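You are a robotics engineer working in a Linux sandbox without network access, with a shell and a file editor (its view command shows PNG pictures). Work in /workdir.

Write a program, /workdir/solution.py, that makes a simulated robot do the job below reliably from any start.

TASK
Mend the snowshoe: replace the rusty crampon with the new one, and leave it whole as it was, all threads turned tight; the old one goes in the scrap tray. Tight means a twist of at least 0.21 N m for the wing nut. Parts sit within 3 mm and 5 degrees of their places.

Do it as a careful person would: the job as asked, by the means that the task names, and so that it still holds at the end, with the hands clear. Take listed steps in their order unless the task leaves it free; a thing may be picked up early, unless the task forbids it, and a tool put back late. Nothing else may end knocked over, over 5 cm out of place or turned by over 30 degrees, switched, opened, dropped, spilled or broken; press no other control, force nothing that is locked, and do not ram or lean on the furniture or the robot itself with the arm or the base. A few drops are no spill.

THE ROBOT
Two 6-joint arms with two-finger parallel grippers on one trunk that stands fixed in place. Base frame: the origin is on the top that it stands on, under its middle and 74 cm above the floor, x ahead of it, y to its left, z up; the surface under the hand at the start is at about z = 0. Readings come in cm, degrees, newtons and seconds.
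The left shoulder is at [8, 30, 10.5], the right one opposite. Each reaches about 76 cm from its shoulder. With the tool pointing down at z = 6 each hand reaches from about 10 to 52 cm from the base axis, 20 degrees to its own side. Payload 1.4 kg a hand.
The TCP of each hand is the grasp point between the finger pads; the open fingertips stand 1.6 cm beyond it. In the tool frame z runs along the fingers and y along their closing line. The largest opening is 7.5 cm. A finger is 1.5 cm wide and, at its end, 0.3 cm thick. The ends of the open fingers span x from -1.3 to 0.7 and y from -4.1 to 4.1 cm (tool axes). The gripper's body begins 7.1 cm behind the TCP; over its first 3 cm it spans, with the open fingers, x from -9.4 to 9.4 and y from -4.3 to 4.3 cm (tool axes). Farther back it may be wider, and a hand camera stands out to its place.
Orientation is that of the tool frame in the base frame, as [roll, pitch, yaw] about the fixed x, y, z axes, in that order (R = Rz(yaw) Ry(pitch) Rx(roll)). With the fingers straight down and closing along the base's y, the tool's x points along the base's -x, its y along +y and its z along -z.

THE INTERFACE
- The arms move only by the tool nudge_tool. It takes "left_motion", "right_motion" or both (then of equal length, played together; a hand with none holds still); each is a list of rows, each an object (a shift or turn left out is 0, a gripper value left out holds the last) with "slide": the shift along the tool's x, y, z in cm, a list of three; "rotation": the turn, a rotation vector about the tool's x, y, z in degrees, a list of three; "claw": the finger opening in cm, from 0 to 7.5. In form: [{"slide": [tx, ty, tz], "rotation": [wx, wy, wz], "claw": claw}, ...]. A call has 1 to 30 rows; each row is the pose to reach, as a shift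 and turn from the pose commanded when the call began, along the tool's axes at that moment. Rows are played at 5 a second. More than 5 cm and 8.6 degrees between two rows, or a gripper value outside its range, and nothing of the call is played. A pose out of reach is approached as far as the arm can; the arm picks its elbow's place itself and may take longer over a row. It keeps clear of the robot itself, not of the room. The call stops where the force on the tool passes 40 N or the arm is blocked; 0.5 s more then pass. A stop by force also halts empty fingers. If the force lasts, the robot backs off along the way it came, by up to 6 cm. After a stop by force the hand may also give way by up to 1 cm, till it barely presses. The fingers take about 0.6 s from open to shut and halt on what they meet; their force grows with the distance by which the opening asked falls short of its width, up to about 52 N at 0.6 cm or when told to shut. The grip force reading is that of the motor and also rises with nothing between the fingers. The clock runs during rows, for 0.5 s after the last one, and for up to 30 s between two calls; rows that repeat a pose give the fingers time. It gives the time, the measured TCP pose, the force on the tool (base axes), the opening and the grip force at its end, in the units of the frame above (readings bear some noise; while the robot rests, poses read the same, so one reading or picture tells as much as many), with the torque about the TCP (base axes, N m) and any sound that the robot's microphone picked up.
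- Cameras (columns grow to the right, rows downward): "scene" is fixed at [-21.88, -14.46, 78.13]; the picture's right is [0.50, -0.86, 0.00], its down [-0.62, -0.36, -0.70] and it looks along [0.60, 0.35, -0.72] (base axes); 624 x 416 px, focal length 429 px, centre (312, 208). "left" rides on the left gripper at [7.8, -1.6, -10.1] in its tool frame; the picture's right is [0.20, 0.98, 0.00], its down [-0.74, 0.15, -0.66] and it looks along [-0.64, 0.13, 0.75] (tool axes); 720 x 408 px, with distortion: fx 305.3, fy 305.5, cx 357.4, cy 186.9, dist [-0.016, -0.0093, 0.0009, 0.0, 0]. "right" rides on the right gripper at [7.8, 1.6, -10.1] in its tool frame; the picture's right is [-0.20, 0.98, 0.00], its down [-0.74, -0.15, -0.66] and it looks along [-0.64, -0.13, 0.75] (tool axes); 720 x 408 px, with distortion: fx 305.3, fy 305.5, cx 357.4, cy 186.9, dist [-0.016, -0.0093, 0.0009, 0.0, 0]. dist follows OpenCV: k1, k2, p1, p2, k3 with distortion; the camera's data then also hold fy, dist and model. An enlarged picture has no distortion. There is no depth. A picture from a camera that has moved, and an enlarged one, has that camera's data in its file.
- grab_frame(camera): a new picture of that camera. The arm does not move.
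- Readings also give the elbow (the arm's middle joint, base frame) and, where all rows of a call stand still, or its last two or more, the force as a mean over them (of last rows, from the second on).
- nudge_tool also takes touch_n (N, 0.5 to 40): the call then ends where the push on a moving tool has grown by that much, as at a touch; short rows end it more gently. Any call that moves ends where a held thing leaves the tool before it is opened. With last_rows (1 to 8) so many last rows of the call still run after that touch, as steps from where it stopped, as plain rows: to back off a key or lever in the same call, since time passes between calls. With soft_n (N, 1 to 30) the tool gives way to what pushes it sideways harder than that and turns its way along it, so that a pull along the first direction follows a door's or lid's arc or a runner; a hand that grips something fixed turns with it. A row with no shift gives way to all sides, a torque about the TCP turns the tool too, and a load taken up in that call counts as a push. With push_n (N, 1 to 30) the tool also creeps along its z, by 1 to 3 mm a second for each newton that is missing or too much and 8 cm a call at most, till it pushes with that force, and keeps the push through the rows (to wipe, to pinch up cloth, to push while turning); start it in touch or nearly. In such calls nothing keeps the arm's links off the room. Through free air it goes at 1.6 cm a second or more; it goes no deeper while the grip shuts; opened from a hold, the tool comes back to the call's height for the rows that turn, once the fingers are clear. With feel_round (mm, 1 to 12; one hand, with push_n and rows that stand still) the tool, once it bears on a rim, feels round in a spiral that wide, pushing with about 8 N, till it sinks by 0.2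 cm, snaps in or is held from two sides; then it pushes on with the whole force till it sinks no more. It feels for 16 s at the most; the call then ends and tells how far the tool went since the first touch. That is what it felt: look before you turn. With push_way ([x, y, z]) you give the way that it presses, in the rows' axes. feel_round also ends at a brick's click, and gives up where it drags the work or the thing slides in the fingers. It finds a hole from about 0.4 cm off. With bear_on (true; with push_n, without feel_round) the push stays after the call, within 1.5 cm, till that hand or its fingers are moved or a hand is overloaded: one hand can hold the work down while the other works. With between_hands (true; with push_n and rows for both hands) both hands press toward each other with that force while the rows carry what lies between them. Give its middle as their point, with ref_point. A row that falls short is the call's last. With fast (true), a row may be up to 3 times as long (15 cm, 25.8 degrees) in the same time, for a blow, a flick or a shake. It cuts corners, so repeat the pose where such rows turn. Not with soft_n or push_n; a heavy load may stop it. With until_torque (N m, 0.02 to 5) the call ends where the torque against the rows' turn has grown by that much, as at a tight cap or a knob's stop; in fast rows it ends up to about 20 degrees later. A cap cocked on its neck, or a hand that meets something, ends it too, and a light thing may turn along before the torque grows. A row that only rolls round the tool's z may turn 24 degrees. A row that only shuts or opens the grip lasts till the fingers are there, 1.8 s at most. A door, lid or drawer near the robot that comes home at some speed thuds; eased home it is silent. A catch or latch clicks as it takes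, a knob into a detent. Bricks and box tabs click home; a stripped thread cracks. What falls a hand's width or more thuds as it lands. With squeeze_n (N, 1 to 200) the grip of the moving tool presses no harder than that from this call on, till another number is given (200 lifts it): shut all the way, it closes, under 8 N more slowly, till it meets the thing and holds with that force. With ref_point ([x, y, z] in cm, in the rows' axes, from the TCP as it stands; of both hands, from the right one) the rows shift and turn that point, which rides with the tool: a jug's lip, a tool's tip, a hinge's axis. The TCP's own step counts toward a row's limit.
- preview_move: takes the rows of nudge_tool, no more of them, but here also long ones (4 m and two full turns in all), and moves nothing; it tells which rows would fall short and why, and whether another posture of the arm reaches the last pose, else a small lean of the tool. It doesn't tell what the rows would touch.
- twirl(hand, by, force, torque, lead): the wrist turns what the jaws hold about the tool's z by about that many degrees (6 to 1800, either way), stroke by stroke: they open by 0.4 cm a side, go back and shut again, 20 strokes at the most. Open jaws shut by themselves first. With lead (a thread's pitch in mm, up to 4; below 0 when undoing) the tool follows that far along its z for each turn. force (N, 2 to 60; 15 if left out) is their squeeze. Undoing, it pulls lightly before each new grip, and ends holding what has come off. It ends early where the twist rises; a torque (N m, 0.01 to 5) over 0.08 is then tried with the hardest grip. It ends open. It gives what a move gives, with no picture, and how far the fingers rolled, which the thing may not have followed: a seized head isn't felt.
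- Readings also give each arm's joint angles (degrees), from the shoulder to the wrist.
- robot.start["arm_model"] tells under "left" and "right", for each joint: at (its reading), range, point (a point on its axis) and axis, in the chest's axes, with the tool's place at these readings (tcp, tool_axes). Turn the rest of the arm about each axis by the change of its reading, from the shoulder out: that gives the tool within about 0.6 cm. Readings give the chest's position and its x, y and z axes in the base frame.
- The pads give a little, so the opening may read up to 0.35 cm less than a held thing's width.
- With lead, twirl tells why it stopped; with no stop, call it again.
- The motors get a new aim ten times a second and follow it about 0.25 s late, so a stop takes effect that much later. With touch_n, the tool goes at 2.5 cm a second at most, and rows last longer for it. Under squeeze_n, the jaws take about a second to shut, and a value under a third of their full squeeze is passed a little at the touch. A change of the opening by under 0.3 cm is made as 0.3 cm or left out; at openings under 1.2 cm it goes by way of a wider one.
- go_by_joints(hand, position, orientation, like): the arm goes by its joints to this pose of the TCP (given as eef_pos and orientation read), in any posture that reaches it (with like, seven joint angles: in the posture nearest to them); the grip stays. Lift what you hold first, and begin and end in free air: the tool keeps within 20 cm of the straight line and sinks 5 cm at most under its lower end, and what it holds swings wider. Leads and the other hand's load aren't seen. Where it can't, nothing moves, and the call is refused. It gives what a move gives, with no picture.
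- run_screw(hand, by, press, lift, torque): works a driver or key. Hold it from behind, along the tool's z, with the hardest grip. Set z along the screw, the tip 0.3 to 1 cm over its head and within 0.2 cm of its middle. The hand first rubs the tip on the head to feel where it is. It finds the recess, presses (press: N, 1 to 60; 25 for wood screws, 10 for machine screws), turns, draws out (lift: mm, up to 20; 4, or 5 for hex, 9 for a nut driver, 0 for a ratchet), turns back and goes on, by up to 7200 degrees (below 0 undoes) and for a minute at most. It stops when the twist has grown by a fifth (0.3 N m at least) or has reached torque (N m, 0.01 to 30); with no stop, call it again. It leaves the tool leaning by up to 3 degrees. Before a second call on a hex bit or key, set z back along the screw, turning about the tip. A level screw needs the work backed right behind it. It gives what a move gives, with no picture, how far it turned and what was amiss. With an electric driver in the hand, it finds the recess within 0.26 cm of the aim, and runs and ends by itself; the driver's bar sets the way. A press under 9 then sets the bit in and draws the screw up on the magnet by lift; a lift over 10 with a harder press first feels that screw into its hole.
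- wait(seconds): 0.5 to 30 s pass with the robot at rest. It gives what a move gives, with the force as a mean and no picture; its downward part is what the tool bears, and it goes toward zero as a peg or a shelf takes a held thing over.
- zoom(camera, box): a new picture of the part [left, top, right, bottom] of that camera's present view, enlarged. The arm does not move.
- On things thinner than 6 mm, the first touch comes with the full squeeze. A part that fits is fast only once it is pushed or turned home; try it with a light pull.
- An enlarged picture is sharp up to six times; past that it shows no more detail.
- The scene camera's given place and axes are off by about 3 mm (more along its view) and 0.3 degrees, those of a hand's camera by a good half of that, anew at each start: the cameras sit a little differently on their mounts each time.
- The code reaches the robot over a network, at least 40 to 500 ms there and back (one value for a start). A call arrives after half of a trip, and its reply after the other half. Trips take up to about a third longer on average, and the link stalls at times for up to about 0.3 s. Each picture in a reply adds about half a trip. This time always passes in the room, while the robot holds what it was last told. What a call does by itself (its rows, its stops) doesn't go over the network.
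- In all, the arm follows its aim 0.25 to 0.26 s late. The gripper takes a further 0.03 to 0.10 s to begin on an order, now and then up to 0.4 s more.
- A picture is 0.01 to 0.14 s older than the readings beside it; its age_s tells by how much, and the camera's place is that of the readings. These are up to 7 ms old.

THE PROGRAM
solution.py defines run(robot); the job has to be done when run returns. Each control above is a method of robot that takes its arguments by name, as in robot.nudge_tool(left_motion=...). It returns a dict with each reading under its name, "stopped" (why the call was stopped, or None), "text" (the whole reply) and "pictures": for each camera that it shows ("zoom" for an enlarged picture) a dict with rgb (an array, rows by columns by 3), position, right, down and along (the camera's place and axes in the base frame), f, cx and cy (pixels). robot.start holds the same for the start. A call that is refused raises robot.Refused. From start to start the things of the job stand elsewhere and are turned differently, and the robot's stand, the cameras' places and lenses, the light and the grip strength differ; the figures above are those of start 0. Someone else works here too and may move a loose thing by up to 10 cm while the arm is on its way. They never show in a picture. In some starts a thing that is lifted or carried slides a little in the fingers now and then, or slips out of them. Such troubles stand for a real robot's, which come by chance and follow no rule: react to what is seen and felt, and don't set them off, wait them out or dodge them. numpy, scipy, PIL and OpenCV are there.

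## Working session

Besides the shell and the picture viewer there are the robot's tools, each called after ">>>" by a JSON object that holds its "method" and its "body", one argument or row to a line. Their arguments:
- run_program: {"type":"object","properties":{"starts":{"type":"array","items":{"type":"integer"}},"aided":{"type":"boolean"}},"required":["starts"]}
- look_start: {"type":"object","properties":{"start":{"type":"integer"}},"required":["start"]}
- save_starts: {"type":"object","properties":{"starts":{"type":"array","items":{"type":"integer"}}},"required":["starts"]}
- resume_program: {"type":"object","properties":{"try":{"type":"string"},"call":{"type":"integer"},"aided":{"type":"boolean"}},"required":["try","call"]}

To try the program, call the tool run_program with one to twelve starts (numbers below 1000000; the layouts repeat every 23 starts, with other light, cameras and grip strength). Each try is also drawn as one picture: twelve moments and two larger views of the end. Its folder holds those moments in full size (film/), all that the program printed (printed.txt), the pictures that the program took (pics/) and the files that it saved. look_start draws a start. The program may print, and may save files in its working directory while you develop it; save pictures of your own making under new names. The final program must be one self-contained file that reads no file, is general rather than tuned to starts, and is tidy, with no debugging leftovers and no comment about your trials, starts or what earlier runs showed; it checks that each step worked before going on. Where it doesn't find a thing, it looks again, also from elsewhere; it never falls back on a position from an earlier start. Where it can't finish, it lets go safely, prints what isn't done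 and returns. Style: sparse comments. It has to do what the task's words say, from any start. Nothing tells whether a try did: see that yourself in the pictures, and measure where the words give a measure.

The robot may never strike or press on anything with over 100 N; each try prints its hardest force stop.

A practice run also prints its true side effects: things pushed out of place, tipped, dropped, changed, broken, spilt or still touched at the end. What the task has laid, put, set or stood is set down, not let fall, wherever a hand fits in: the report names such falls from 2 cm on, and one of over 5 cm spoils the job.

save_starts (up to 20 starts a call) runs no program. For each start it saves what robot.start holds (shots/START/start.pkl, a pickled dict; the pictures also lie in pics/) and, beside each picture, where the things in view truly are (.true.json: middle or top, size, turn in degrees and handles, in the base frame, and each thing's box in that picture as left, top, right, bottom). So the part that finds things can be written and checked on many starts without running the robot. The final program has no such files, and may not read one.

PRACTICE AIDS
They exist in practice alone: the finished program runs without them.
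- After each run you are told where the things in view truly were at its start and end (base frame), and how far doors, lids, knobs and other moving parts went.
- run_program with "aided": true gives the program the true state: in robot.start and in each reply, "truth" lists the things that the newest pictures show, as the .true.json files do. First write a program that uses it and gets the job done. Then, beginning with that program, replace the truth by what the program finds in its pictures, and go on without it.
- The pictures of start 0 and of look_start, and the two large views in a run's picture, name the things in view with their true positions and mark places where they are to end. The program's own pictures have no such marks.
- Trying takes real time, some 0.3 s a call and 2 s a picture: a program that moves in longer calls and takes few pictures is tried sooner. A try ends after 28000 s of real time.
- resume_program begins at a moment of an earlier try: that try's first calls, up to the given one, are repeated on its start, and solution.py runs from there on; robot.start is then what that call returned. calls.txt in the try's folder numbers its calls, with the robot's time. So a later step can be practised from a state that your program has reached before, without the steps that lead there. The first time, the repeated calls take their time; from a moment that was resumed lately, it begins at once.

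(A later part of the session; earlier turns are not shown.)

```bash
cd /workdir && cat solution.py | head -5; cp solution.py probe.py; tail -5 runs/039_start345/calls.txt; awk '{ if (NR>1) printf "%s %.1f %s\n", $1, $2-p, $4; p=$2 }' runs/039_start345/calls.txt | awk '$3!="zoom"' | tr '\n' ';' | cut -c1-7000
```

```text
def run(robot):
    print([l for l in robot.start['text'].split('\n') if 'stop' in l or 'force' in l or 'eef' in l])
523 1069.4 s nudge_tool
524 1070.5 s nudge_tool
525 1071.7 s nudge_tool
526 1072.6 s nudge_tool
527 1076.5 s nudge_tool
2 2.7 nudge_tool;3 1.8 nudge_tool;4 2.7 nudge_tool;5 0.1 grab_frame;6 0.3 grab_frame;8 4.9 nudge_tool;10 6.0 grab_frame;11 1.8 nudge_tool;13 0.3 grab_frame;14 2.6 nudge_tool;16 0.4 grab_frame;17 0.2 grab_frame;18 1.3 grab_frame;20 0.7 grab_frame;22 2.0 nudge_tool;23 1.4 nudge_tool;25 1.2 nudge_tool;26 1.1 nudge_tool;27 2.3 nudge_tool;28 1.0 nudge_tool;29 3.1 nudge_tool;31 4.9 nudge_tool;32 1.1 nudge_tool;33 1.0 nudge_tool;34 3.3 nudge_tool;35 1.1 nudge_tool;36 3.0 nudge_tool;38 4.9 nudge_tool;39 1.0 nudge_tool;40 1.3 nudge_tool;41 3.3 nudge_tool;42 1.0 nudge_tool;43 3.1 nudge_tool;45 1.3 nudge_tool;46 1.0 nudge_tool;47 3.3 nudge_tool;48 1.0 nudge_tool;49 3.1 nudge_tool;51 1.2 nudge_tool;52 1.0 nudge_tool;53 3.3 nudge_tool;54 1.1 nudge_tool;55 3.0 nudge_tool;57 1.3 nudge_tool;58 1.1 nudge_tool;59 3.2 nudge_tool;60 1.1 nudge_tool;61 3.1 nudge_tool;63 1.3 nudge_tool;64 1.3 nudge_tool;65 3.2 nudge_tool;66 1.1 nudge_tool;67 3.1 nudge_tool;69 1.3 nudge_tool;70 1.0 nudge_tool;71 3.1 nudge_tool;72 1.5 nudge_tool;73 3.0 nudge_tool;75 1.2 nudge_tool;76 1.1 nudge_tool;77 3.2 nudge_tool;78 1.1 nudge_tool;79 3.2 nudge_tool;81 1.3 nudge_tool;82 1.0 nudge_tool;83 3.3 nudge_tool;84 1.0 nudge_tool;85 3.1 nudge_tool;87 1.2 nudge_tool;88 1.0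 nudge_tool;89 3.1 nudge_tool;90 1.1 nudge_tool;91 3.0 nudge_tool;93 1.2 nudge_tool;94 1.1 nudge_tool;95 3.3 nudge_tool;96 1.8 nudge_tool;98 1.6 nudge_tool;99 1.0 nudge_tool;100 3.1 nudge_tool;102 1.2 nudge_tool;103 1.1 nudge_tool;104 3.0 nudge_tool;105 1.9 nudge_tool;107 1.2 nudge_tool;108 1.2 nudge_tool;110 4.4 nudge_tool;111 4.8 nudge_tool;113 3.0 nudge_tool;114 1.1 nudge_tool;115 1.2 nudge_tool;117 2.4 nudge_tool;118 1.5 nudge_tool;120 4.8 nudge_tool;121 1.1 nudge_tool;122 1.0 nudge_tool;123 2.1 nudge_tool;124 1.1 nudge_tool;125 3.0 nudge_tool;127 1.2 nudge_tool;128 1.1 nudge_tool;129 3.2 nudge_tool;130 1.1 nudge_tool;131 3.2 nudge_tool;133 1.2 nudge_tool;134 1.1 nudge_tool;135 3.3 nudge_tool;136 1.0 nudge_tool;137 3.1 nudge_tool;139 1.3 nudge_tool;140 1.0 nudge_tool;141 3.1 nudge_tool;142 1.0 nudge_tool;143 3.1 nudge_tool;145 1.2 nudge_tool;146 1.0 nudge_tool;147 3.3 nudge_tool;148 1.1 nudge_tool;149 3.0 nudge_tool;151 1.2 nudge_tool;152 1.1 nudge_tool;153 3.2 nudge_tool;154 1.1 nudge_tool;155 3.1 nudge_tool;157 1.3 nudge_tool;158 1.0 nudge_tool;159 3.4 nudge_tool;160 1.0 nudge_tool;161 3.1 nudge_tool;163 1.3 nudge_tool;164 1.0 nudge_tool;165 3.3 nudge_tool;166 1.0 nudge_tool;167 3.1 nudge_tool;169 1.2 nudge_tool;170 1.5 nudge_tool;171 3.2 nudge_tool;172 0.9 nudge_tool;173 3.1 nudge_tool;175 1.2 nudge_tool;176 1.1 nudge_tool;177 3.1 nudge_tool;178 1.0 nudge_tool;179 3.1 nudge_tool;181 1.3 nudge_tool;182 1.0 nudge_tool;183 3.3 nudge_tool;184 1.8 nudge_tool;186 1.4 nudge_tool;187 1.1 nudge_tool;188 2.8 nudge_tool;190 1.2 nudge_tool;191 1.1 nudge_tool;192 3.0 nudge_tool;193 2.1 nudge_tool;195 1.5 nudge_tool;196 1.2 nudge_tool;197 2.9 nudge_tool;199 1.3 nudge_tool;200 1.4 nudge_tool;201 3.2 nudge_tool;202 1.9 nudge_tool;204 1.2 nudge_tool;205 1.3 nudge_tool;207 4.9 nudge_tool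;208 4.9 nudge_tool;210 3.1 nudge_tool;211 1.0 nudge_tool;212 1.3 nudge_tool;214 2.5 nudge_tool;215 4.6 nudge_tool;216 4.7 nudge_tool;217 4.7 nudge_tool;219 4.9 nudge_tool;221 3.7 nudge_tool;222 1.0 nudge_tool;224 2.6 nudge_tool;225 1.3 nudge_tool;227 3.6 nudge_tool;228 4.8 nudge_tool;230 5.0 nudge_tool;232 5.0 nudge_tool;234 5.0 nudge_tool;236 3.1 nudge_tool;237 0.9 nudge_tool;238 1.5 nudge_tool;240 3.7 nudge_tool;241 4.7 nudge_tool;243 4.9 nudge_tool;245 4.3 nudge_tool;246 1.5 nudge_tool;248 3.2 nudge_tool;249 1.3 nudge_tool;251 11.1 nudge_tool;254 7.0 nudge_tool;255 4.7 nudge_tool;256 4.7 nudge_tool;257 4.6 nudge_tool;258 1.1 nudge_tool;259 1.6 nudge_tool;260 1.2 nudge_tool;262 7.3 nudge_tool;263 11.0 nudge_tool;264 1.3 nudge_tool;266 5.4 nudge_tool;267 4.8 nudge_tool;268 4.7 nudge_tool;270 5.3 nudge_tool;272 3.5 nudge_tool;273 2.7 nudge_tool;274 1.5 nudge_tool;276 3.3 nudge_tool;277 1.3 nudge_tool;278 5.9 nudge_tool;280 1.0 nudge_tool;281 4.7 nudge_tool;282 4.7 nudge_tool;284 4.9 nudge_tool;285 4.6 nudge_tool;286 4.7 nudge_tool;288 4.8 nudge_tool;290 5.4 nudge_tool;292 4.8 nudge_tool;293 1.1 nudge_tool;294 1.2 nudge_tool;296 3.7 nudge_tool;297 4.7 nudge_tool;298 4.7 nudge_tool;300 5.1 nudge_tool;301 4.6 nudge_tool;303 3.9 nudge_tool;304 1.0 nudge_tool;306 3.8 nudge_tool;307 1.3 nudge_tool;309 3.5 nudge_tool;310 4.7 nudge_tool;311 4.7 nudge_tool;312 4.7 nudge_tool;314 4.9 nudge_tool;315 4.6 nudge_tool;316 4.7 nudge_tool;318 4.8 nudge_tool;320 4.2 nudge_tool;321 1.1 nudge_tool;322 1.0 nudge_tool;324 2.4 nudge_tool;325 4.7 nudge_tool;327 4.9 nudge_tool;329 3.7 nudge_tool;330 1.0 nudge_tool;332 3.7 nudge_tool;333 1.2 nudge_tool;335 3.5 nudge_tool;336 4.6 nudge_tool;337 4.7 nudge_tool;338 4.7 nudge_tool;340 4.9 nudge_tool;342 5.1 nudge_tool;344 2.7 nudge_tool;345 1.0 nudge_tool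;346 1.1 nudge_tool;347 2.9 nudge_tool;349 1.3 nudge_tool;350 1.0 nudge_tool;351 6.3 nudge_tool;352 0.9 nudge_tool;353 3.0 nudge_tool;355 1.3 nudge_tool;356 1.0 nudge_tool;357 5.7 nudge_tool;358 1.0 nudge_tool;359 3.1 nudge_tool;361 1.2 nudge_tool;362 1.1 nudge_tool;363 5.7 nudge_tool;364 1.0 nudge_tool;365 3.1 nudge_tool;367 1.3 nudge_tool;368 1.0 nudge_tool;369 5.8 nudge_tool;370 1.1 nudge_tool;371 3.1 nudge_tool;373 1.3 nudge_tool;374 1.0 nudge_tool;375 5.7 nudge_tool;376 1.0 nudge_tool;377 3.1 nudge_tool;379 1.2 nudge_tool;380 1.1 nudge_tool;381 5.7 nudge_tool;382 1.0 nudge_tool;383 3.1 nudge_tool;385 1.3 nudge_tool;386 1.1 nudge_tool;387 5.6 nudge_tool;388 1.3 nudge_tool;389 3.1 nudge_tool;391 1.3 nudge_tool;392 1.0 nudge_tool;393 5.7 nudge_tool;394 1.0 nudge_tool;395 3.1 nudge_tool;397 1.2 nudge_tool;398 1.0 nudge_tool;399 5.7 nudge_tool;400 1.1 nudge_tool;401 3.0 nudge_tool;403 1.2 nudge_tool;404 1.1 nudge_tool;405 5.5 nudge_tool;406 1.0 nudge_tool;407 3.1 nudge_tool;409 1.3 nudge_tool;410 1.0 nudge_tool;411 5.8 nudge_tool;412 0.9 nudge_tool;413 3.1 nudge_tool;415 1.2 nudge_tool;416 1.1 nudge_tool;417 6.1 nudge_tool;418 1.1 nudge_tool;419 2.8 nudge_tool;421 1.2 nudge_tool;422 1.1 nudge_tool;423 1.1 nudge_tool;424 1.4 nudge_tool;425 1.3 nudge_tool;426 3.1 nudge_tool;427 4.7 nudge_tool;429 4.9 nudge_tool;431 3.7 nudge_tool;432 1.0 nudge_tool;434 3.7 nudge_tool;435 1.2 nudge_tool;437 2.2 nudge_tool;438 4.7 nudge_tool;439 4.7 nudge_tool;440 4.6 nudge_tool;442 6.1 nudge_tool;444 3.8 nudge_tool;445 1.0 nudge_tool;446 1.1 nudge_tool;447 3.0 nudge_tool;449 2.9 nudge_tool;450 1.5 nudge_tool;451 6.3 nudge_tool;452 1.0 nudge_tool;453 3.1 nudge_tool;455 1.3 nudge_tool;456 1.0 nudge_tool;457 5.5 nudge_tool;458 1.5 nudge_tool;459 3.1 nudge_tool;461 1.2 nudge_tool;462 1.1 nudge_tool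;463 5.7 nudge_tool;464 1.0 nudge_tool;465 3.1 nudge_tool;467 1.3 nudge_tool;468 1.0 nudge_tool;469 5.7 nudge_tool;470 1.1 nudge_tool;471 3.0 nudge_tool;473 1.2 nudge_tool;474 1.1 nudge_tool;475 5.7 nudge_tool;476 1.1 nudge_tool;477 3.1 nudge_tool;479 1.2 nudge_tool;480 1.1 nudge_tool;481 5.7 nudge_tool;482 1.4 nudge_tool;483 3.1 nudge_t
```

>>> {"method": "resume_program", "body": {
  "try": "039_start345",
  "call": 264
}}

```text
start 345: the program ran to its end; ended at 488 s after 0 calls; force stops 0; side effects: none; picture: runs/041_start345/film.png
truly, at the start (base frame, cm): crampon middle [21.0, -9.7, 1.1], turned -108.0 degrees; clamp bar middle [30.7, 11.7, 9.3], turned -135.0 degrees; wing nut middle [33.2, 14.1, 9.9], turned -135.0 degrees; wing nut middle [28.3, 9.3, 9.9], turned -135.0 degrees; rusty crampon middle [30.8, 11.7, 8.9], turned -135.0 degrees; scrap top [63.9, 35.7, 0.4], turned -122.0 degrees; snowshoe middle [34.6, 15.4, 6.0], turned -135.0 degrees; scrap tray middle [63.9, 35.7, 1.6], turned -122.0 degrees; leaflet middle [56.2, -0.8, 13.3], turned -131.0 degrees; leaflet middle [73.3, -23.8, 13.3], turned 45.0 degrees; long tube middle [71.1, -53.5, 8.3], turned 45.0 degrees
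truly, at the end (base frame, cm): crampon middle [21.0, -9.7, 1.1], turned -108.0 degrees; clamp bar middle [43.9, 25.5, 8.4], turned -135.0 degrees; wing nut middle [34.9, 20.1, 8.5], turned 176.0 degrees; wing nut middle [38.9, 16.0, 8.5], turned 170.0 degrees; rusty crampon middle [65.2, 36.4, 1.5], turned -99.0 degrees; scrap top [63.9, 35.7, 0.4], turned -122.0 degrees; snowshoe middle [34.1, 15.2, 6.0], turned -135.0 degrees; leaflet middle [56.2, -0.8, 13.3], turned -131.0 degrees
['left_eef_pos: [19.93, -11.28, 6.89]', 'left_contact_force: [-2.0, 10.2, -2.8]', 'left_gripper_force: 0.0', 'right_eef_pos: [22.9, -46.99, 15.06]', 'right_contact_force: [0.4, -1.2, -0.4]', 'right_gripper_force: 0.1']
```

>>> {"method": "resume_program", "body": {
  "try": "039_start345",
  "call": 527
}}

```text
start 345: the program ran to its end; ended at 1077 s after 0 calls; force stops 1, the hardest at 40 N; side effects: none; picture: runs/042_start345/film.png
truly, at the start (base frame, cm): crampon middle [21.0, -9.7, 1.1], turned -108.0 degrees; clamp bar middle [30.7, 11.7, 9.3], turned -135.0 degrees; wing nut middle [33.2, 14.1, 9.9], turned -135.0 degrees; wing nut middle [28.3, 9.3, 9.9], turned -135.0 degrees; rusty crampon middle [30.8, 11.7, 8.9], turned -135.0 degrees; scrap top [63.9, 35.7, 0.4], turned -122.0 degrees; snowshoe middle [34.6, 15.4, 6.0], turned -135.0 degrees; scrap tray middle [63.9, 35.7, 1.6], turned -122.0 degrees; leaflet middle [56.2, -0.8, 13.3], turned -131.0 degrees; leaflet middle [73.3, -23.8, 13.3], turned 45.0 degrees; long tube middle [71.1, -53.5, 8.3], turned 45.0 degrees
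truly, at the end (base frame, cm): crampon middle [30.6, 11.5, 8.9], turned -134.0 degrees; clamp bar middle [30.5, 11.4, 9.3], turned -134.0 degrees; wing nut middle [32.9, 13.9, 9.9], turned 150.0 degrees; wing nut middle [28.2, 9.0, 9.9], turned 139.0 degrees; rusty crampon middle [65.2, 36.4, 1.5], turned -99.0 degrees; scrap top [63.9, 35.7, 0.4], turned -122.0 degrees; snowshoe middle [34.4, 15.2, 6.0], turned -134.0 degrees
['left_eef_pos: [22.0, 47.23, 15.05]', 'left_contact_force: [2.9, 1.1, 1.3]', 'left_gripper_force: 0.0', 'right_eef_pos: [22.89, -47.01, 15.06]', 'right_contact_force: [0.2, -1.0, -0.5]', 'right_gripper_force: 0.1', 'stops so far: 1, the hardest at 40 N']
```

```bash
cd /workdir && awk '{ if (NR>1) printf "%s %.1f %s\n", $1, $2-p, $4; p=$2 }' runs/039_start345/calls.txt | awk '$3!="zoom" && $1>480 {printf "%s %s;", $1,$2}'; echo; grep -n "^def \|^class \|    def " final_039.py | sed -n 1,200p
```

```text
481 5.7;482 1.4;483 3.1;485 1.2;486 1.1;487 5.7;488 1.0;489 3.1;491 1.3;492 1.1;493 5.6;494 0.9;495 3.0;497 1.2;498 1.1;499 5.7;500 1.0;501 3.1;503 1.2;504 1.0;505 5.7;506 1.5;507 3.1;509 1.2;510 1.1;511 5.6;512 0.9;513 3.1;515 2.2;516 1.1;517 5.9;518 1.1;519 2.8;521 2.3;522 1.1;523 1.1;524 1.1;525 1.2;526 0.9;527 3.9;
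12:def turn(vector):
16:def turn_vector(matrix):
20:def pose(position=(0, 0, 0), axes=np.eye(3)):
26:def flat(x, y, z, yaw=0.0):
30:def inv(frame):
34:def apply(frame, points):
38:def wrap(angle, period=360.0):
42:def yaw_of(frame):
46:def tilt_of(frame):
50:def unit(vectors):
54:def norm(vector):
58:def nudge(step):
62:def levelled(frame, z):
66:def difference(a, b):
70:def distance(a, b):
74:def shifted(frame, change):
80:def raised(frame, height):
84:def line(a, b, step=2.0, angle=7.5):
90:def grid(*axes):
94:def span(half, step):
106:class Body:
109:    def __init__(self, spacing, frame=np.eye(4)):
114:    def _sample(self, a, b, normal_a, normal_b, sharp, inner=-1):
121:    def solid(self, points, colour, edges=True):
134:    def box(self, xs, ys, zs, colour, edges=True):
137:    def rod(self, stations, colour, sides=16, edges=True):
145:    def seam(self, points, inner=-1):
151:    def ring(self, x, y, z, radius):
156:def clearance(balls, things):
166:def cast(origin, rays, things):
198:def make_shoe():
222:def make_stud():
228:def make_crampon(colour, overturned=False):
244:def make_bar():
254:def make_nut():
264:def make_tray():
276:def make_leaflet():
282:def make_block(xs, ys, zs):
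288:def make_cradle():
299:def make_mast():
306:def make_base():
313:def make_hand():
320:def make_finger(side):
338:def fingers(gap, tool=np.eye(4)):
344:class View:
347:    def __init__(self, picture):
361:    def project(self, points):
365:    def rays(self, pixels):
369:    def on_level(self, pixels, z):
373:    def shows(self, pixels, margin=0):
377:def colour_cast(view):
388:class Camera:
389:    def __init__(self, robot, name):
393:    def view(self, box=None):
402:def pick(image, pixels):
407:class Outline:
410:    def __init__(self, view, things, others=(), ground=ANY, anywhere=False):
444:    def strength(self, steps):
453:def search(view, outline, moves, blur):
468:def edge_profiles(view, outline, reach):
485:def best(*fits):
489:def fit(view, parts, frame, slack, others=(), ground=ANY, reaches=(10, 5, 3)):
520:def catch(view, parts, frame, steps, blur, others=(), ground=ANY):
549:class Unfinished(Exception):
553:def hand_pose(position, heading):
558:def heading_of(tool):
562:def wobbled(poses, angle, fade=True):
570:def finger_balls(gap):
575:class Arm:
578:    def __init__(self, robot, side):
595:    def read(self):
600:    def joints(self):
604:    def gap(self):
608:    def tool(self):
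612:    def goal(self):
615:    def bearing(self, frame):
619:    def chain(self, joints):
629:    def solve(self, target, joints=None):
643:    def posture(self, target):
653:    def leaned(self, target, most=40):
662:    def balls(self, joints, *extra):
670:    def shape(self):
679:    def error_terms(frame, slopes, points):
686:    def offset(self, joints):
690:    def doubt(self):
695:    def learn(self, view, known, seen):
710:    def look(self, box):
715:    def send(self, commands, claws=None, **options):
737:    def play(self, poses, claws=None, **options):
746:    def go(self, target, claw=None, step=2.0, **options):
749:    def settle(self, target, claw=None, within=0.1):
758:    def grip(self, claw, **options):
761:    def route(self, goal, obstacles, extra, risk):
763:        def rate(bends):
796:def border(half_x, half_y, z, step):
802:def frame_points(scale):
808:def leaflet_points(xs, shares):
829:def tinted(view, colour):
843:def depth_map(view, things, step=4):
851:def spots(views, pattern, z, things, area=TABLE_AREA, count=4):
884:def align(views, body, frame, things):
898:def area_around(frame, reach=14):
902:def box_around(view, points, margin=1.3):
910:def fit_lying(view, body, guess, things, reach, slack, sight=0.45, ground=WOOD):
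924:def fit_views(views, body, frame):
961:class Lost(Unfinished):
964:    def __init__(self, part, how='is not where it was'):
969:class Part:
975:    def __init__(self, name, pattern, size, grip=None):
979:    def holds(self, freedom=0):
985:    def face(self):
989:    def underside(self, place):
992:    def balls(self, place):
999:def above(place, height):
1003:class Job:
1004:    def __init__(self, robot):
1018:    def shoe(self):
1021:    def on_shoe(self, x, y, z, yaw=0.0):
1024:    def height(self, frame):
1027:    def other(self, arm):
1030:    def held(self, arm):
1033:    def standing(self, without=()):
1037:    def shoe_parts(self, frame):
1040:    def surroundings(self, *without):
1044:    def fixtures(self):
1047:    def walls(self):
1050:    def over_shoe(self, points, margin=0.0):
1053:    def on_top(self, part):
1058:    def scenery(self, arm, tool, without=(), shoe=True):
1064:    def look(self, eye, box=None):
1072:    def is_twin(self, part, place):
1075:    def may_lie(self, part, place):
1083:    def spot(self, eye, part, z, things):
1097:    def lookouts(self):
1105:    def viewpoint(self, arm, part, heading, rise):
1124:    def find(self, part, z=0.0):
1135:    def find_leaflet(self, views):
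1142:    def sightings(self, part, last):
1160:    def close_views(self, part):
1176:    def confirm(self, part, place):
1193:    def find_loose(self, part):
1201:    def find_fallen(self, part, last):
1211:    def register(self, arm, rough=False):
1230:    def overlook(self, arm, swings=(0, 35, -35)):
1239:    def see_standing(self, part, reach=0.3, angle=12):
1250:    def see_on_table(self, arm, part, wide=False):
1266:    def see_askew(self, arm, part, wide=False):
1276:    def see_on_stud(self, view, nut, x, wide=False):
1286:    def see_in_hand(self, view, part):
1301:    def obstacles(self, arm, without=()):
1306:        def room(balls):
1312:    def load(self, arm, claw=None):
1317:    def room(self, arm, hand, extra=(), touched=()):
1322:    def finger_room(self, arm, hand, part, *touched):
1326:    def travel(self, arm, target, claw=None):
1328:        def risk(balls):
1350:    def go_alone(self, arm, target, claw=None):
1354:    def draw_in(self, arm, bearing, heading):
1359:    def rest(self, arm):
1363:    def lift(self, arm, rise, claw=None, wobble=0.0):
1369:    def check_hold(self, arm):
1376:    def shut(self, arm, part):
1390:    def release(self, part, place):
1394:    def lower_onto(self, arm, part, hand):
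1403:    def shoe_holds(self, arms, holds, *places):
1413:    def take_from_shoe(self, part, hold):
1426:    def lift_clear(self, part):
1437:    def line_up(self, part, target, within):
1450:    def carry_over(self, part, target):
1458:    def park(self, part, spot):
1470:    def thread_on(self, part, seat):
1494:    def check_seat(self, arm, part, seat):
1505:    def takers(self, part, place, options, least=1.5):
1516:    def pick_up(self, arm, part, hold):
1536:    def lift_out(self, part):
1538:        def room(way):
1549:    def set_down(self, part, hand, floor):
1563:    def free_spots(self, part, near):
1571:    def lay_on_table(self, part, spot):
1577:    def relay(self, part, wanted):
1593:    def drag(self, part):
1620:    def fetch(self, part, wanted):
1635:    def over_tray(self, part):
1650:    def see_tray(self, arm, heading):
1657:    def scrap(self, part):
1670:    def stroke_start(self, nut, way):
1676:    def over_nut(self, nut, x, way):
1698:    def grip_nut(self, nut, x, way):
1709:    def twist(self, x, angle, step, press=0.0, **options):
1717:    def leave_nut(self, nut, x, height):
1720:    def unscrew(self, nut, x):
1738:    def tighten(self, nut, x):
1762:class Mender(Job):
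1765:    def steps(self):
1776:    def survey(self):
1796:    def require(part, found):
1800:    def facing(self, nut, place):
1804:    def on_stud(self, nut, x):
1807:    def take(self, part, goal=None):
1824:    def remove_nut(self, index):
```

>>> {"method": "resume_program", "body": {
  "try": "039_start345",
  "call": 426
}}

```text
start 345: the program ran to its end; ended at 862 s after 0 calls; force stops 1, the hardest at 40 N; side effects: none; picture: runs/043_start345/film.png
truly, at the start (base frame, cm): crampon middle [21.0, -9.7, 1.1], turned -108.0 degrees; clamp bar middle [30.7, 11.7, 9.3], turned -135.0 degrees; wing nut middle [33.2, 14.1, 9.9], turned -135.0 degrees; wing nut middle [28.3, 9.3, 9.9], turned -135.0 degrees; rusty crampon middle [30.8, 11.7, 8.9], turned -135.0 degrees; scrap top [63.9, 35.7, 0.4], turned -122.0 degrees; snowshoe middle [34.6, 15.4, 6.0], turned -135.0 degrees; scrap tray middle [63.9, 35.7, 1.6], turned -122.0 degrees; leaflet middle [56.2, -0.8, 13.3], turned -131.0 degrees; leaflet middle [73.3, -23.8, 13.3], turned 45.0 degrees; long tube middle [71.1, -53.5, 8.3], turned 45.0 degrees
truly, at the end (base frame, cm): crampon middle [30.4, 11.5, 8.9], turned -134.0 degrees; clamp bar middle [30.3, 11.4, 9.3], turned -134.0 degrees; wing nut middle [28.0, 8.9, 9.9], turned 139.0 degrees; rusty crampon middle [65.2, 36.4, 1.5], turned -99.0 degrees; snowshoe middle [34.2, 15.2, 6.0], turned -134.0 degrees; leaflet middle [56.2, -0.8, 13.3], turned -131.0 degrees; scrap tray middle [63.9, 35.7, 1.6], turned -122.0 degrees
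['left_eef_pos: [34.33, 20.09, 12.94]', 'left_contact_force: [-2.0, 1.2, -0.3]', 'left_gripper_force: 0.0', 'right_eef_pos: [22.89, -47.01, 15.06]', 'right_contact_force: [0.2, -1.0, -0.5]', 'right_gripper_force: 0.1', 'stops so far: 1, the hardest at 40 N']
```

>>> {"method": "resume_program", "body": {
  "try": "039_start345",
  "call": 278
}}

```text
start 345: the program ran to its end; ended at 527 s after 0 calls; force stops 1, the hardest at 40 N; side effects: sn crampon is still touched; picture: runs/044_start345/film.png
truly, at the start (base frame, cm): crampon middle [21.0, -9.7, 1.1], turned -108.0 degrees; clamp bar middle [30.7, 11.7, 9.3], turned -135.0 degrees; wing nut middle [33.2, 14.1, 9.9], turned -135.0 degrees; wing nut middle [28.3, 9.3, 9.9], turned -135.0 degrees; rusty crampon middle [30.8, 11.7, 8.9], turned -135.0 degrees; scrap top [63.9, 35.7, 0.4], turned -122.0 degrees; snowshoe middle [34.6, 15.4, 6.0], turned -135.0 degrees; scrap tray middle [63.9, 35.7, 1.6], turned -122.0 degrees; leaflet middle [56.2, -0.8, 13.3], turned -131.0 degrees; leaflet middle [73.3, -23.8, 13.3], turned 45.0 degrees; long tube middle [71.1, -53.5, 8.3], turned 45.0 degrees
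truly, at the end (base frame, cm): crampon middle [29.8, 11.1, 14.3], turned -135.0 degrees; clamp bar middle [43.9, 25.5, 8.4], turned -135.0 degrees; rusty crampon middle [65.2, 36.4, 1.5], turned -99.0 degrees; scrap top [63.9, 35.7, 0.4], turned -122.0 degrees; snowshoe middle [34.1, 15.2, 6.0], turned -135.0 degrees; leaflet middle [56.2, -0.8, 13.3], turned -131.0 degrees
['left_eef_pos: [28.54, 9.97, 15.03]', 'left_contact_force: [3.6, -4.6, 0.9]', 'left_gripper_force: 51.9', 'right_eef_pos: [22.89, -47.0, 15.06]', 'right_contact_force: [0.2, -0.9, -0.5]', 'right_gripper_force: 0.1', 'stops so far: 1, the hardest at 40 N']
```

```bash
cd /workdir && sed -n 712,795p final_039.py; sed -n 1322,1548p final_039.py
```

```text
        view.tool, view.frame = self.tool, self.tool @ self.mount
        return view

    def send(self, commands, claws=None, **options):
        """Plays poses as the motors read them. Returns why it stopped early."""
        last, steps = self.command, []
        for command, claw in zip(commands, claws if isinstance(claws, list) else [claws] * len(commands)):
            steps += [(part, claw) for part in line(last, command, 4.8, 24 if options.get('fast') else 8.4)]
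            last = command
        for first in range(0, len(steps), 30):
            rows = []
            for command, claw in steps[first:first + 30]:
                step = inv(self.command) @ command
                rows.append({'slide': step[:3, 3].tolist(), 'rotation': turn_vector(step).tolist()})
                if claw is not None:
                    rows[-1]['claw'] = float(claw)
            self.reply = self.robot.nudge_tool(**{self.side + '_motion': rows}, **options)
            lag = difference(self.read, command)
            short = 'out of reach' in self.reply['text'] or norm(lag[:3]) > 2.5 or norm(lag[3:]) > 15
            stopped = self.reply['stopped'] or ('it fell short' if short else None)
            self.command = self.read if stopped else command
            if stopped:
                return stopped
        return None

    def play(self, poses, claws=None, **options):
        """Runs through true poses, with one opening or one for each pose."""
        joints, commands = self.joints, []
        for target in poses:
            solved = self.solve(shifted(target, -self.offset(joints)), joints)
            joints = joints if solved is None else solved
            commands.append(shifted(target, -self.offset(joints)))
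        return self.send(commands, claws, **options)

    def go(self, target, claw=None, step=2.0, **options):
        return self.play(line(self.goal, target, step), claw, **options)

    def settle(self, target, claw=None, within=0.1):
        target = self.leaned(target, 14)
        for _ in range(3):
            stopped = self.play(line(self.goal, target) + wobbled([target] * 19, 2.0), claw)
            self.command = self.read
            if stopped or distance(self.tool, target) < within:
                break
        return stopped

    def grip(self, claw, **options):
        return self.send([self.command], claw, **options)

    def route(self, goal, obstacles, extra, risk):
        """The joint path to a posture that keeps best clear of the obstacles at the least risk."""
        def rate(bends):
            stops = [start, *np.clip(bends, *self.limits.T), goal] if len(bends) else [start, goal]
            legs = [np.linspace(a, b, int(np.ceil(np.abs((b - a) / (4, 4, 5, 6, 6, 16)).max())) + 1)[1:]
                    for a, b in zip(stops, stops[1:])]
            path = np.vstack([start, *legs])
            balls, ramp = np.array([self.balls(joints, *extra) for joints in path]), 0.5 * np.arange(len(path))
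            room = obstacles(balls)
            wanted = np.minimum(np.minimum(room[0] + ramp, room[-1] + ramp[::-1]), 3.0)
            graze = np.maximum(np.minimum(wanted, 1) - room, 0)
            cost = np.sum(np.maximum(wanted - room, 0) ** 2 + 20 * graze) + risk(balls) + 0.02 * len(path)
            return Route(cost, path, bends, graze.max())

        start, draws = self.joints, np.random.default_rng(0)
        found = rate([])
        for attempt in range(200):
            if found.cost < 0.5 + 0.02 * (attempt + len(found.path)):
                break
            if len(found.bends) and attempt > 30 and attempt % 3:
                bends, change = found.bends, draws.normal(0, 1, (2, 6)) * (4, 4, 4, 0, 0, 0)
            else:
                bends = start + np.outer(draws.uniform(0, 0.5, 2) + (0, 0.5), goal - start)
                change = draws.normal(0, 1, (1, 6)) * (8, 12, 10, 0, 0, 0) * (1 + attempt / 80) + (0, -8, -4, 0, 0, 0)
            change[:, 3] = -change[:, 1] - change[:, 2]
            found = min(found, rate(bends + change), key=lambda route: route.cost)
        return found


# ---------------------------------------------------------------- finding things

TABLE_AREA = ((0, 75), (-45, 78))
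Pattern = namedtuple('Pattern', 'body colour inside outside cell yaws')


    def finger_room(self, arm, hand, part, *touched):
        """The room around an arm that is about to grip a part, or to let go of it."""
        return self.room(arm, hand, [finger_balls(part.grip.opening) - (0, 0, 0.5, 0)], [part, *touched])

    def travel(self, arm, target, claw=None):
        """Goes through free air to a pose, leaning as the reach needs. A load is kept low and off the snowshoe."""
        def risk(balls):
            if len(extra) < 2:
                return 0
            carried = balls[:, -len(extra[1]):]
            cramped = np.clip(2.5 - clearance(carried * (1, 1, 0, 0), self.walls()) / 4, 0, 1.5)
            bad = self.over_shoe(carried[..., :3], 1).mean(1) + cramped
            return np.sum(0.02 * carried[..., 2].mean(1) + 0.4 * np.maximum(bad - min(bad[0], bad[-1]), 0))

        goal, extra = arm.posture(arm.leaned(target)), self.load(arm, claw)
        if goal is None:
            raise Unfinished(f'a place is out of reach of the {arm.side} arm')
        route = arm.route(goal, self.obstacles(arm), extra, risk)
        if route.graze > 0.8:
            raise Unfinished(f'the {arm.side} arm has no clear way')
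        lead = difference(arm.command, arm.chain(arm.joints)[0])
        commands = [shifted(arm.chain(joints)[0], lead * share)
                    for joints, share in zip(route.path, np.linspace(1, 0, len(route.path)))]
        stopped = arm.send(commands[1:] or commands, claw, fast=True)
        self.check_hold(arm)
        if stopped:
            raise Unfinished(f'the {arm.side} arm was stopped on its way: {stopped}')

    def go_alone(self, arm, target, claw=None):
        self.rest(self.other(arm))
        self.travel(arm, target, None if self.held(arm) else claw)

    def draw_in(self, arm, bearing, heading):
        hand = hand_pose(apply(flat(*arm.points[0, :2], 0, bearing), (24, 0, 15)), heading)
        if distance(arm.tool, hand) > 4:
            self.travel(arm, hand)

    def rest(self, arm):
        outward = 1 if arm is self.left else -1
        self.draw_in(arm, 45 * outward, -15 * outward)

    def lift(self, arm, rise, claw=None, wobble=0.0):
        if rise > 0:
            poses = [arm.leaned(step) for step in line(arm.goal, raised(arm.goal, rise), 0.25 if wobble else 1)]
            arm.play(wobbled(poses, wobble), claw)
            self.check_hold(arm)

    def check_hold(self, arm):
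        part = self.held(arm)
        if part and arm.gap < part.grip.width - 0.7:
            part.place, part.arm, part.askew = arm.tool @ part.place, None, True
            arm.grip(2)
            raise Lost(part, 'left the fingers')

    def shut(self, arm, part):
        arm.grip(0, squeeze_n=60)
        for _ in range(2):
            if arm.reply[arm.side + '_gripper_force'] < 15:
                arm.grip(0)
        if abs(arm.gap - part.grip.width + 0.12) > 0.3:
            arm.grip(part.grip.opening)
            raise Lost(part, 'was not between the fingers')
        held = inv(arm.tool) @ part.place
        held[1, 3] = 0
        part.place, part.arm = held, arm
        if part in self.seated:
            self.seated.remove(part)

    def release(self, part, place):
        arm, part.place, part.arm, part.askew = part.arm, place, None, False
        arm.grip(part.grip.width + 0.9)

    def lower_onto(self, arm, part, hand):
        arm.play(wobbled(line(arm.goal, hand, 0.25) + [hand] * 6, 1.5))
        if arm.tool[2, 3] > hand[2, 3] + 0.15:
            arm.command = arm.read
            arm.play(wobbled([hand] * 10, 1.0))
        self.shut(arm, part)

    # -------- on the snowshoe

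    def shoe_holds(self, arms, holds, *places):
        """The options of arm and hold that handle a part at these places on the snowshoe with the least lean."""
        for leans in ((0, 2), (0, 5), (5, 9)):
            options = [(arm, hold) for arm in arms for hold in holds
                       if all(self.room(arm, arm.leaned(raised(place @ hold, rise), lean)) > 1
                              for place in places for rise, lean in zip((0, 2.5), leans))]
            if options:
                return options
        raise Unfinished('a place on the snowshoe is out of reach')

    def take_from_shoe(self, part, hold):
        """Grips a part that lies on the snowshoe and lifts it clear."""
        arm = self.left
        rise = part.size[2] + FINGERTIP + 0.6 - part.grip.z
        hover = max(rise, KNOB_TOP + FINGERTIP + 0.4 - self.height(part.place @ hold))
        self.travel(arm, raised(part.place @ hold, hover + 0.5), part.grip.opening)
        for height in (hover, rise):
            arm.settle(raised(part.place @ hold, height), within=0.2)
            self.see_standing(part)
        self.lower_onto(arm, part, part.place @ hold)
        self.see_in_hand(self.register(arm), part)
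        self.lift_clear(part)

    def lift_clear(self, part):
        """Draws a held part up off the studs, and on until it is seen to be above all on the snowshoe."""
        arm = part.arm
        self.lift(arm, STUD_TOP + 0.7 - self.height(arm.goal @ part.place), wobble=1.0)
        for _ in range(4):
            self.lift(arm, CARRY_Z + 0.5 + PLATE_Z - part.underside(arm.tool @ part.place)[:, 2].min())
            self.see_in_hand(self.register(arm), part)
            if part.underside(arm.tool @ part.place)[:, 2].min() > PLATE_Z + CARRY_Z - 0.6:
                return
        raise Unfinished(f'the {part.name} does not come clear of the snowshoe')

    def line_up(self, part, target, within):
        """Brings a held part to a pose over the snowshoe, by sight. Returns the last view."""
        arm = part.arm
        for _ in range(4):
            arm.settle(target @ inv(part.place), within=max(within, 0.07))
            self.check_hold(arm)
            view = self.register(arm)
            self.see_in_hand(view, part)
            miss = difference(view.tool @ part.place, target)
            if norm(miss[:2]) + np.radians(abs(miss[5])) * part.size[0] / 3 < within and norm(miss[3:5]) < 1.5:
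                break
        return view

    def carry_over(self, part, target):
        arm = part.arm
        if distance(arm.tool, target) > 25 or self.height(arm.tool) < 0:
            self.travel(arm, levelled(target, PLATE_Z + CARRY_Z + 1.5) @ inv(part.place))
            if not self.register(arm).registered:
                raise Lost(self.snowshoe)
        self.travel(arm, levelled(target, PLATE_Z + CARRY_Z) @ inv(part.place))

    def park(self, part, spot):
        """Sets a held part down on the deck."""
        arm = part.arm
        self.carry_over(part, spot)
        self.line_up(part, raised(spot, 1.6), 0.3)
        down = raised(spot, -0.1) @ inv(part.place)
        arm.play(wobbled(line(arm.goal, down, 0.25) + [down] * 4, 1.0))
        self.check_hold(arm)
        self.release(part, levelled(arm.tool @ part.place, spot[2, 3]))
        self.lift(arm, KNOB_TOP + FINGERTIP + 0.8 - self.height(arm.tool))
        self.see_standing(part)

    def thread_on(self, part, seat):
        """Lowers a held part over the studs down to its seat, and lets go."""
        arm = part.arm
        ready = levelled(seat, PLATE_Z + STUD_TOP + 0.3)
        self.carry_over(part, seat)
        for _ in range(6):
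            if not self.line_up(part, ready, 0.06 if part in self.nuts else 0.1).registered:
                raise Lost(self.snowshoe)
            entered = raised(ready, -0.3 - min(0.7, STUD_TOP - self.height(seat))) @ inv(part.place)
            arm.play(wobbled(line(arm.goal, entered, 0.07) + [entered] * 6, 1.0, fade=False) + [entered])
            self.check_hold(arm)
            view = self.register(arm)
            self.see_in_hand(view, part)
            now = view.tool @ part.place
            if self.height(now) < STUD_TOP - 0.35 and tilt_of(now) < 4:
                break
            self.lift(arm, 1.2)
        else:
            raise Unfinished(f'the {part.name} does not go over the studs')
        home = raised(seat, -0.12) @ inv(part.place)
        arm.play(wobbled(line(arm.goal, home, 0.12) + [home] * 8, 1.0))
        self.release(part, seat)
        self.lift(arm, max(KNOB_TOP, self.height(seat) + part.size[2]) + FINGERTIP + 0.5 - self.height(arm.tool))

    def check_seat(self, arm, part, seat):
        view = self.register(arm)
        seen = fit(view, [(part.body, pose())], seat, [0.3, 0.3, 0.3, 3, 3, 3], self.scenery(arm, view.tool, [part]))
        miss = difference(seen.frame, seat)
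        if seen.share < 0.6 or norm(miss[:3]) > 0.22 or norm(miss[3:]) > 3:
            raise Lost(part, 'does not lie in its seat')
        part.place, part.askew = levelled(seen.frame, seat[2, 3]), False
        self.seated.append(part)

    # -------- on the table

    def takers(self, part, place, options, least=1.5):
        """Those options of arm and hold that have room at a place, roomy and plain ones first."""
        rated = []
        for arm, hold in options:
            room = self.finger_room(arm, place @ hold, part)
            if (room > least and self.room(arm, place @ hold) > 0.4
                    and self.finger_room(arm, arm.leaned(above(place, 5) @ hold, 9), part) > max(least, 0.4)):
                awkward = abs(hold[0, 3]) / 5 + 3 * hold[2, 3] - tilt_of(place @ hold) / 20 + (arm is self.right)
                rated.append((awkward - min(room, 2.2) - 3 * min(room, 0.5), arm, hold))
        return [option[1:] for option in sorted(rated, key=lambda option: option[0])]

    def pick_up(self, arm, part, hold):
        """Grips a part where it lies and lifts it. Returns False if it proves to lie otherwise than planned for."""
        planned, see = part.place, self.see_askew if part.askew else self.see_on_table
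        self.go_alone(arm, above(part.place, 7) @ hold, part.grip.opening)
        see(arm, part, wide=True)
        for height in (3.5, 2.2):
            change = difference(part.place, planned)
            if norm(change[:3]) > 4 or norm(change[3:]) > 20 or self.finger_room(arm, part.place @ hold, part) < -0.2:
                return False
            arm.settle(above(part.place, height) @ hold, within=0.2)
            see(arm, part)
        on_top = self.on_top(part)
        self.lower_onto(arm, part, above(part.place, -0.15) @ hold)
        self.see_in_hand(arm.look(CLOSE_BOX), part)
        if on_top:
            self.lift_clear(part)
        else:
            self.lift_out(part)
        return True

    def lift_out(self, part):
        """Lifts a held part off the table, first drawing it out from under whatever overhangs it."""
        def room(way):
            steps = [way / 2 + (0, 0, 1)] + [way + (0, 0, rise) for rise in (1, 3, 5, 7)]
            return min(2, *[self.room(arm, arm.leaned(shifted(start, step)), self.load(arm)) for step in steps])

        arm, start = part.arm, part.arm.goal
        if room(np.zeros(3)) < 1.5:
            way = max(np.vstack([np.zeros(3), 2.5 * COMPASS, 5 * COMPASS]), key=lambda way: room(way) - norm(way) / 10)
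            arm.play([arm.leaned(shifted(start, share * way + (0, 0, 1))) for share in np.linspace(0, 1, 8)])
            self.check_hold(arm)
        self.lift(arm, 3)
```

>>> {"method": "resume_program", "body": {
  "try": "039_start345",
  "call": 273
}}

```text
start 345: the program ran to its end; ended at 515 s after 0 calls; force stops 1, the hardest at 40 N; side effects: none; picture: runs/045_start345/film.png
truly, at the start (base frame, cm): crampon middle [21.0, -9.7, 1.1], turned -108.0 degrees; clamp bar middle [30.7, 11.7, 9.3], turned -135.0 degrees; wing nut middle [33.2, 14.1, 9.9], turned -135.0 degrees; wing nut middle [28.3, 9.3, 9.9], turned -135.0 degrees; rusty crampon middle [30.8, 11.7, 8.9], turned -135.0 degrees; scrap top [63.9, 35.7, 0.4], turned -122.0 degrees; snowshoe middle [34.6, 15.4, 6.0], turned -135.0 degrees; scrap tray middle [63.9, 35.7, 1.6], turned -122.0 degrees; leaflet middle [56.2, -0.8, 13.3], turned -131.0 degrees; leaflet middle [73.3, -23.8, 13.3], turned 45.0 degrees; long tube middle [71.1, -53.5, 8.3], turned 45.0 degrees
truly, at the end (base frame, cm): crampon middle [21.0, -9.7, 1.1], turned -108.0 degrees; clamp bar middle [43.9, 25.5, 8.4], turned -135.0 degrees; wing nut middle [34.9, 20.1, 8.5], turned 176.0 degrees; wing nut middle [38.9, 16.0, 8.5], turned 170.0 degrees; rusty crampon middle [65.2, 36.4, 1.5], turned -99.0 degrees; scrap top [63.9, 35.7, 0.4], turned -122.0 degrees; snowshoe middle [34.1, 15.2, 6.0], turned -135.0 degrees; leaflet middle [56.2, -0.8, 13.3], turned -131.0 degrees
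['left_eef_pos: [19.79, -11.59, 2.02]', 'left_contact_force: [0.6, -0.8, 0.3]', 'left_gripper_force: 0.0', 'right_eef_pos: [22.89, -47.0, 15.06]', 'right_contact_force: [0.2, -0.9, -0.5]', 'right_gripper_force: 0.1', 'stops so far: 1, the hardest at 40 N']
```

>>> {"method": "resume_program", "body": {
  "try": "039_start345",
  "call": 272
}}

```text
start 345: the program ran to its end; ended at 512 s after 0 calls; force stops 1, the hardest at 40 N; side effects: none; picture: runs/046_start345/film.png
truly, at the start (base frame, cm): crampon middle [21.0, -9.7, 1.1], turned -108.0 degrees; clamp bar middle [30.7, 11.7, 9.3], turned -135.0 degrees; wing nut middle [33.2, 14.1, 9.9], turned -135.0 degrees; wing nut middle [28.3, 9.3, 9.9], turned -135.0 degrees; rusty crampon middle [30.8, 11.7, 8.9], turned -135.0 degrees; scrap top [63.9, 35.7, 0.4], turned -122.0 degrees; snowshoe middle [34.6, 15.4, 6.0], turned -135.0 degrees; scrap tray middle [63.9, 35.7, 1.6], turned -122.0 degrees; leaflet middle [56.2, -0.8, 13.3], turned -131.0 degrees; leaflet middle [73.3, -23.8, 13.3], turned 45.0 degrees; long tube middle [71.1, -53.5, 8.3], turned 45.0 degrees
truly, at the end (base frame, cm): crampon middle [21.0, -9.7, 1.1], turned -108.0 degrees; clamp bar middle [43.9, 25.5, 8.4], turned -135.0 degrees; wing nut middle [34.9, 20.1, 8.5], turned 176.0 degrees; wing nut middle [38.9, 16.0, 8.5], turned 170.0 degrees; rusty crampon middle [65.2, 36.4, 1.5], turned -99.0 degrees; scrap top [63.9, 35.7, 0.4], turned -122.0 degrees; snowshoe middle [34.1, 15.2, 6.0], turned -135.0 degrees; leaflet middle [56.2, -0.8, 13.3], turned -131.0 degrees
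['left_eef_pos: [19.72, -11.71, 2.0]', 'left_contact_force: [0.6, 0.5, 0.1]', 'left_gripper_force: 0.0', 'right_eef_pos: [22.87, -47.02, 15.06]', 'right_contact_force: [-0.9, 0.4, -1.7]', 'right_gripper_force: 0.1', 'stops so far: 1, the hardest at 40 N', 'stopped in row 12 (left hand): the force on the tool passed its limit at 40 N (the readings are from after the stop); the commanded pose is now the measured one']
```

```bash
cd /workdir && ls runs/046_start345 runs/046_start345/film runs/039_start345/pics | head -60; ls runs/039_start345/pics | grep -E "^(26|27)"; sed -n 966,1002p final_039.py; grep -n "Grip(\|Grip =" final_039.py
```

```text
runs/039_start345/pics:
000_left.json
000_left.png
000_right.json
000_right.png
000_scene.json
000_scene.png
006_scene.json
006_scene.png
007_scene.json
007_scene.png
008_zoom.json
008_zoom.png
011_zoom.json
011_zoom.png
012_left.json
012_left.png
015_zoom.json
015_zoom.png
016_left.json
016_left.png
018_zoom.json
018_zoom.png
019_left.json
019_left.png
021_scene.json
021_scene.png
022_scene.json
022_scene.png
023_zoom.json
023_zoom.png
024_scene.json
024_scene.png
025_zoom.json
025_zoom.png
028_zoom.json
028_zoom.png
036_zoom.json
036_zoom.png
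045_zoom.json
045_zoom.png
054_zoom.json
054_zoom.png
062_zoom.json
062_zoom.png
070_zoom.json
070_zoom.png
077_zoom.json
077_zoom.png
085_zoom.json
085_zoom.png
092_zoom.json
092_zoom.png
100_zoom.json
100_zoom.png
107_zoom.json
107_zoom.png
114_zoom.json
114_zoom.png
119_zoom.json
261_zoom.json
261_zoom.png
264_zoom.json
264_zoom.png
267_zoom.json
267_zoom.png
270_zoom.json
270_zoom.png
272_zoom.json
272_zoom.png
274_zoom.json
274_zoom.png
278_zoom.json
278_zoom.png
        self.part = part


class Part:
    """A loose thing. place is its pose in the room, or in the tool's frame while an arm holds it.

    It is askew from when it fell or was knocked until it is next set down.
    """

    def __init__(self, name, pattern, size, grip=None):
        self.name, self.pattern, self.body, self.size, self.grip = name, pattern, pattern.body, np.array(size), grip
        self.place, self.arm, self.askew = None, None, False

    def holds(self, freedom=0):
        """The poses of a hand that grips the part, in the part's frame; with more freedom, shifted and leaning too."""
        shifts = span(freedom * self.grip.slide, 1.25)
        return [hand_pose((shift, 0, self.grip.z), heading) @ nudge((0, 0, 0, 0, pitch, 0))
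                for shift, pitch, heading in grid(shifts, span(freedom * 12, 12), self.grip.headings)]

    def face(self):
        """The height of its upper face."""
        return 9 - cast(np.array([0.3, 0.3, 9]), np.array([[0, 0, -1.0]]), [(self.body, pose())])[0][0]

    def underside(self, place):
        return apply(place, grid((-0.5, 0.5), (-0.5, 0.5), [0]) * self.size)

    def balls(self, place):
        radius = min(self.size[1:]) / 2 + 0.2
        points = grid(*[np.linspace(radius - half, half - radius, int(half / radius) + 1) if half > radius else [0]
                        for half in self.size[:2] / 2], [radius - 0.2])
        return np.c_[apply(place, points), np.full(len(points), radius)]


def above(place, height):
    return place @ pose((0, 0, height))


955:Grip = namedtuple('Grip', 'width opening z headings slide')
956:CRAMPON_GRIP = Grip(5.4, 6.5, 0.12 + FINGERTIP, (0, 180), 1.25)
957:BAR_GRIP = Grip(1.58, 3.4, 1.0 + FINGERTIP, (90, 270, 0, 180), 0)
958:NUT_GRIP = Grip(3.0, 3.9, 1.32 + FINGERTIP, (90, 270), 0)
```

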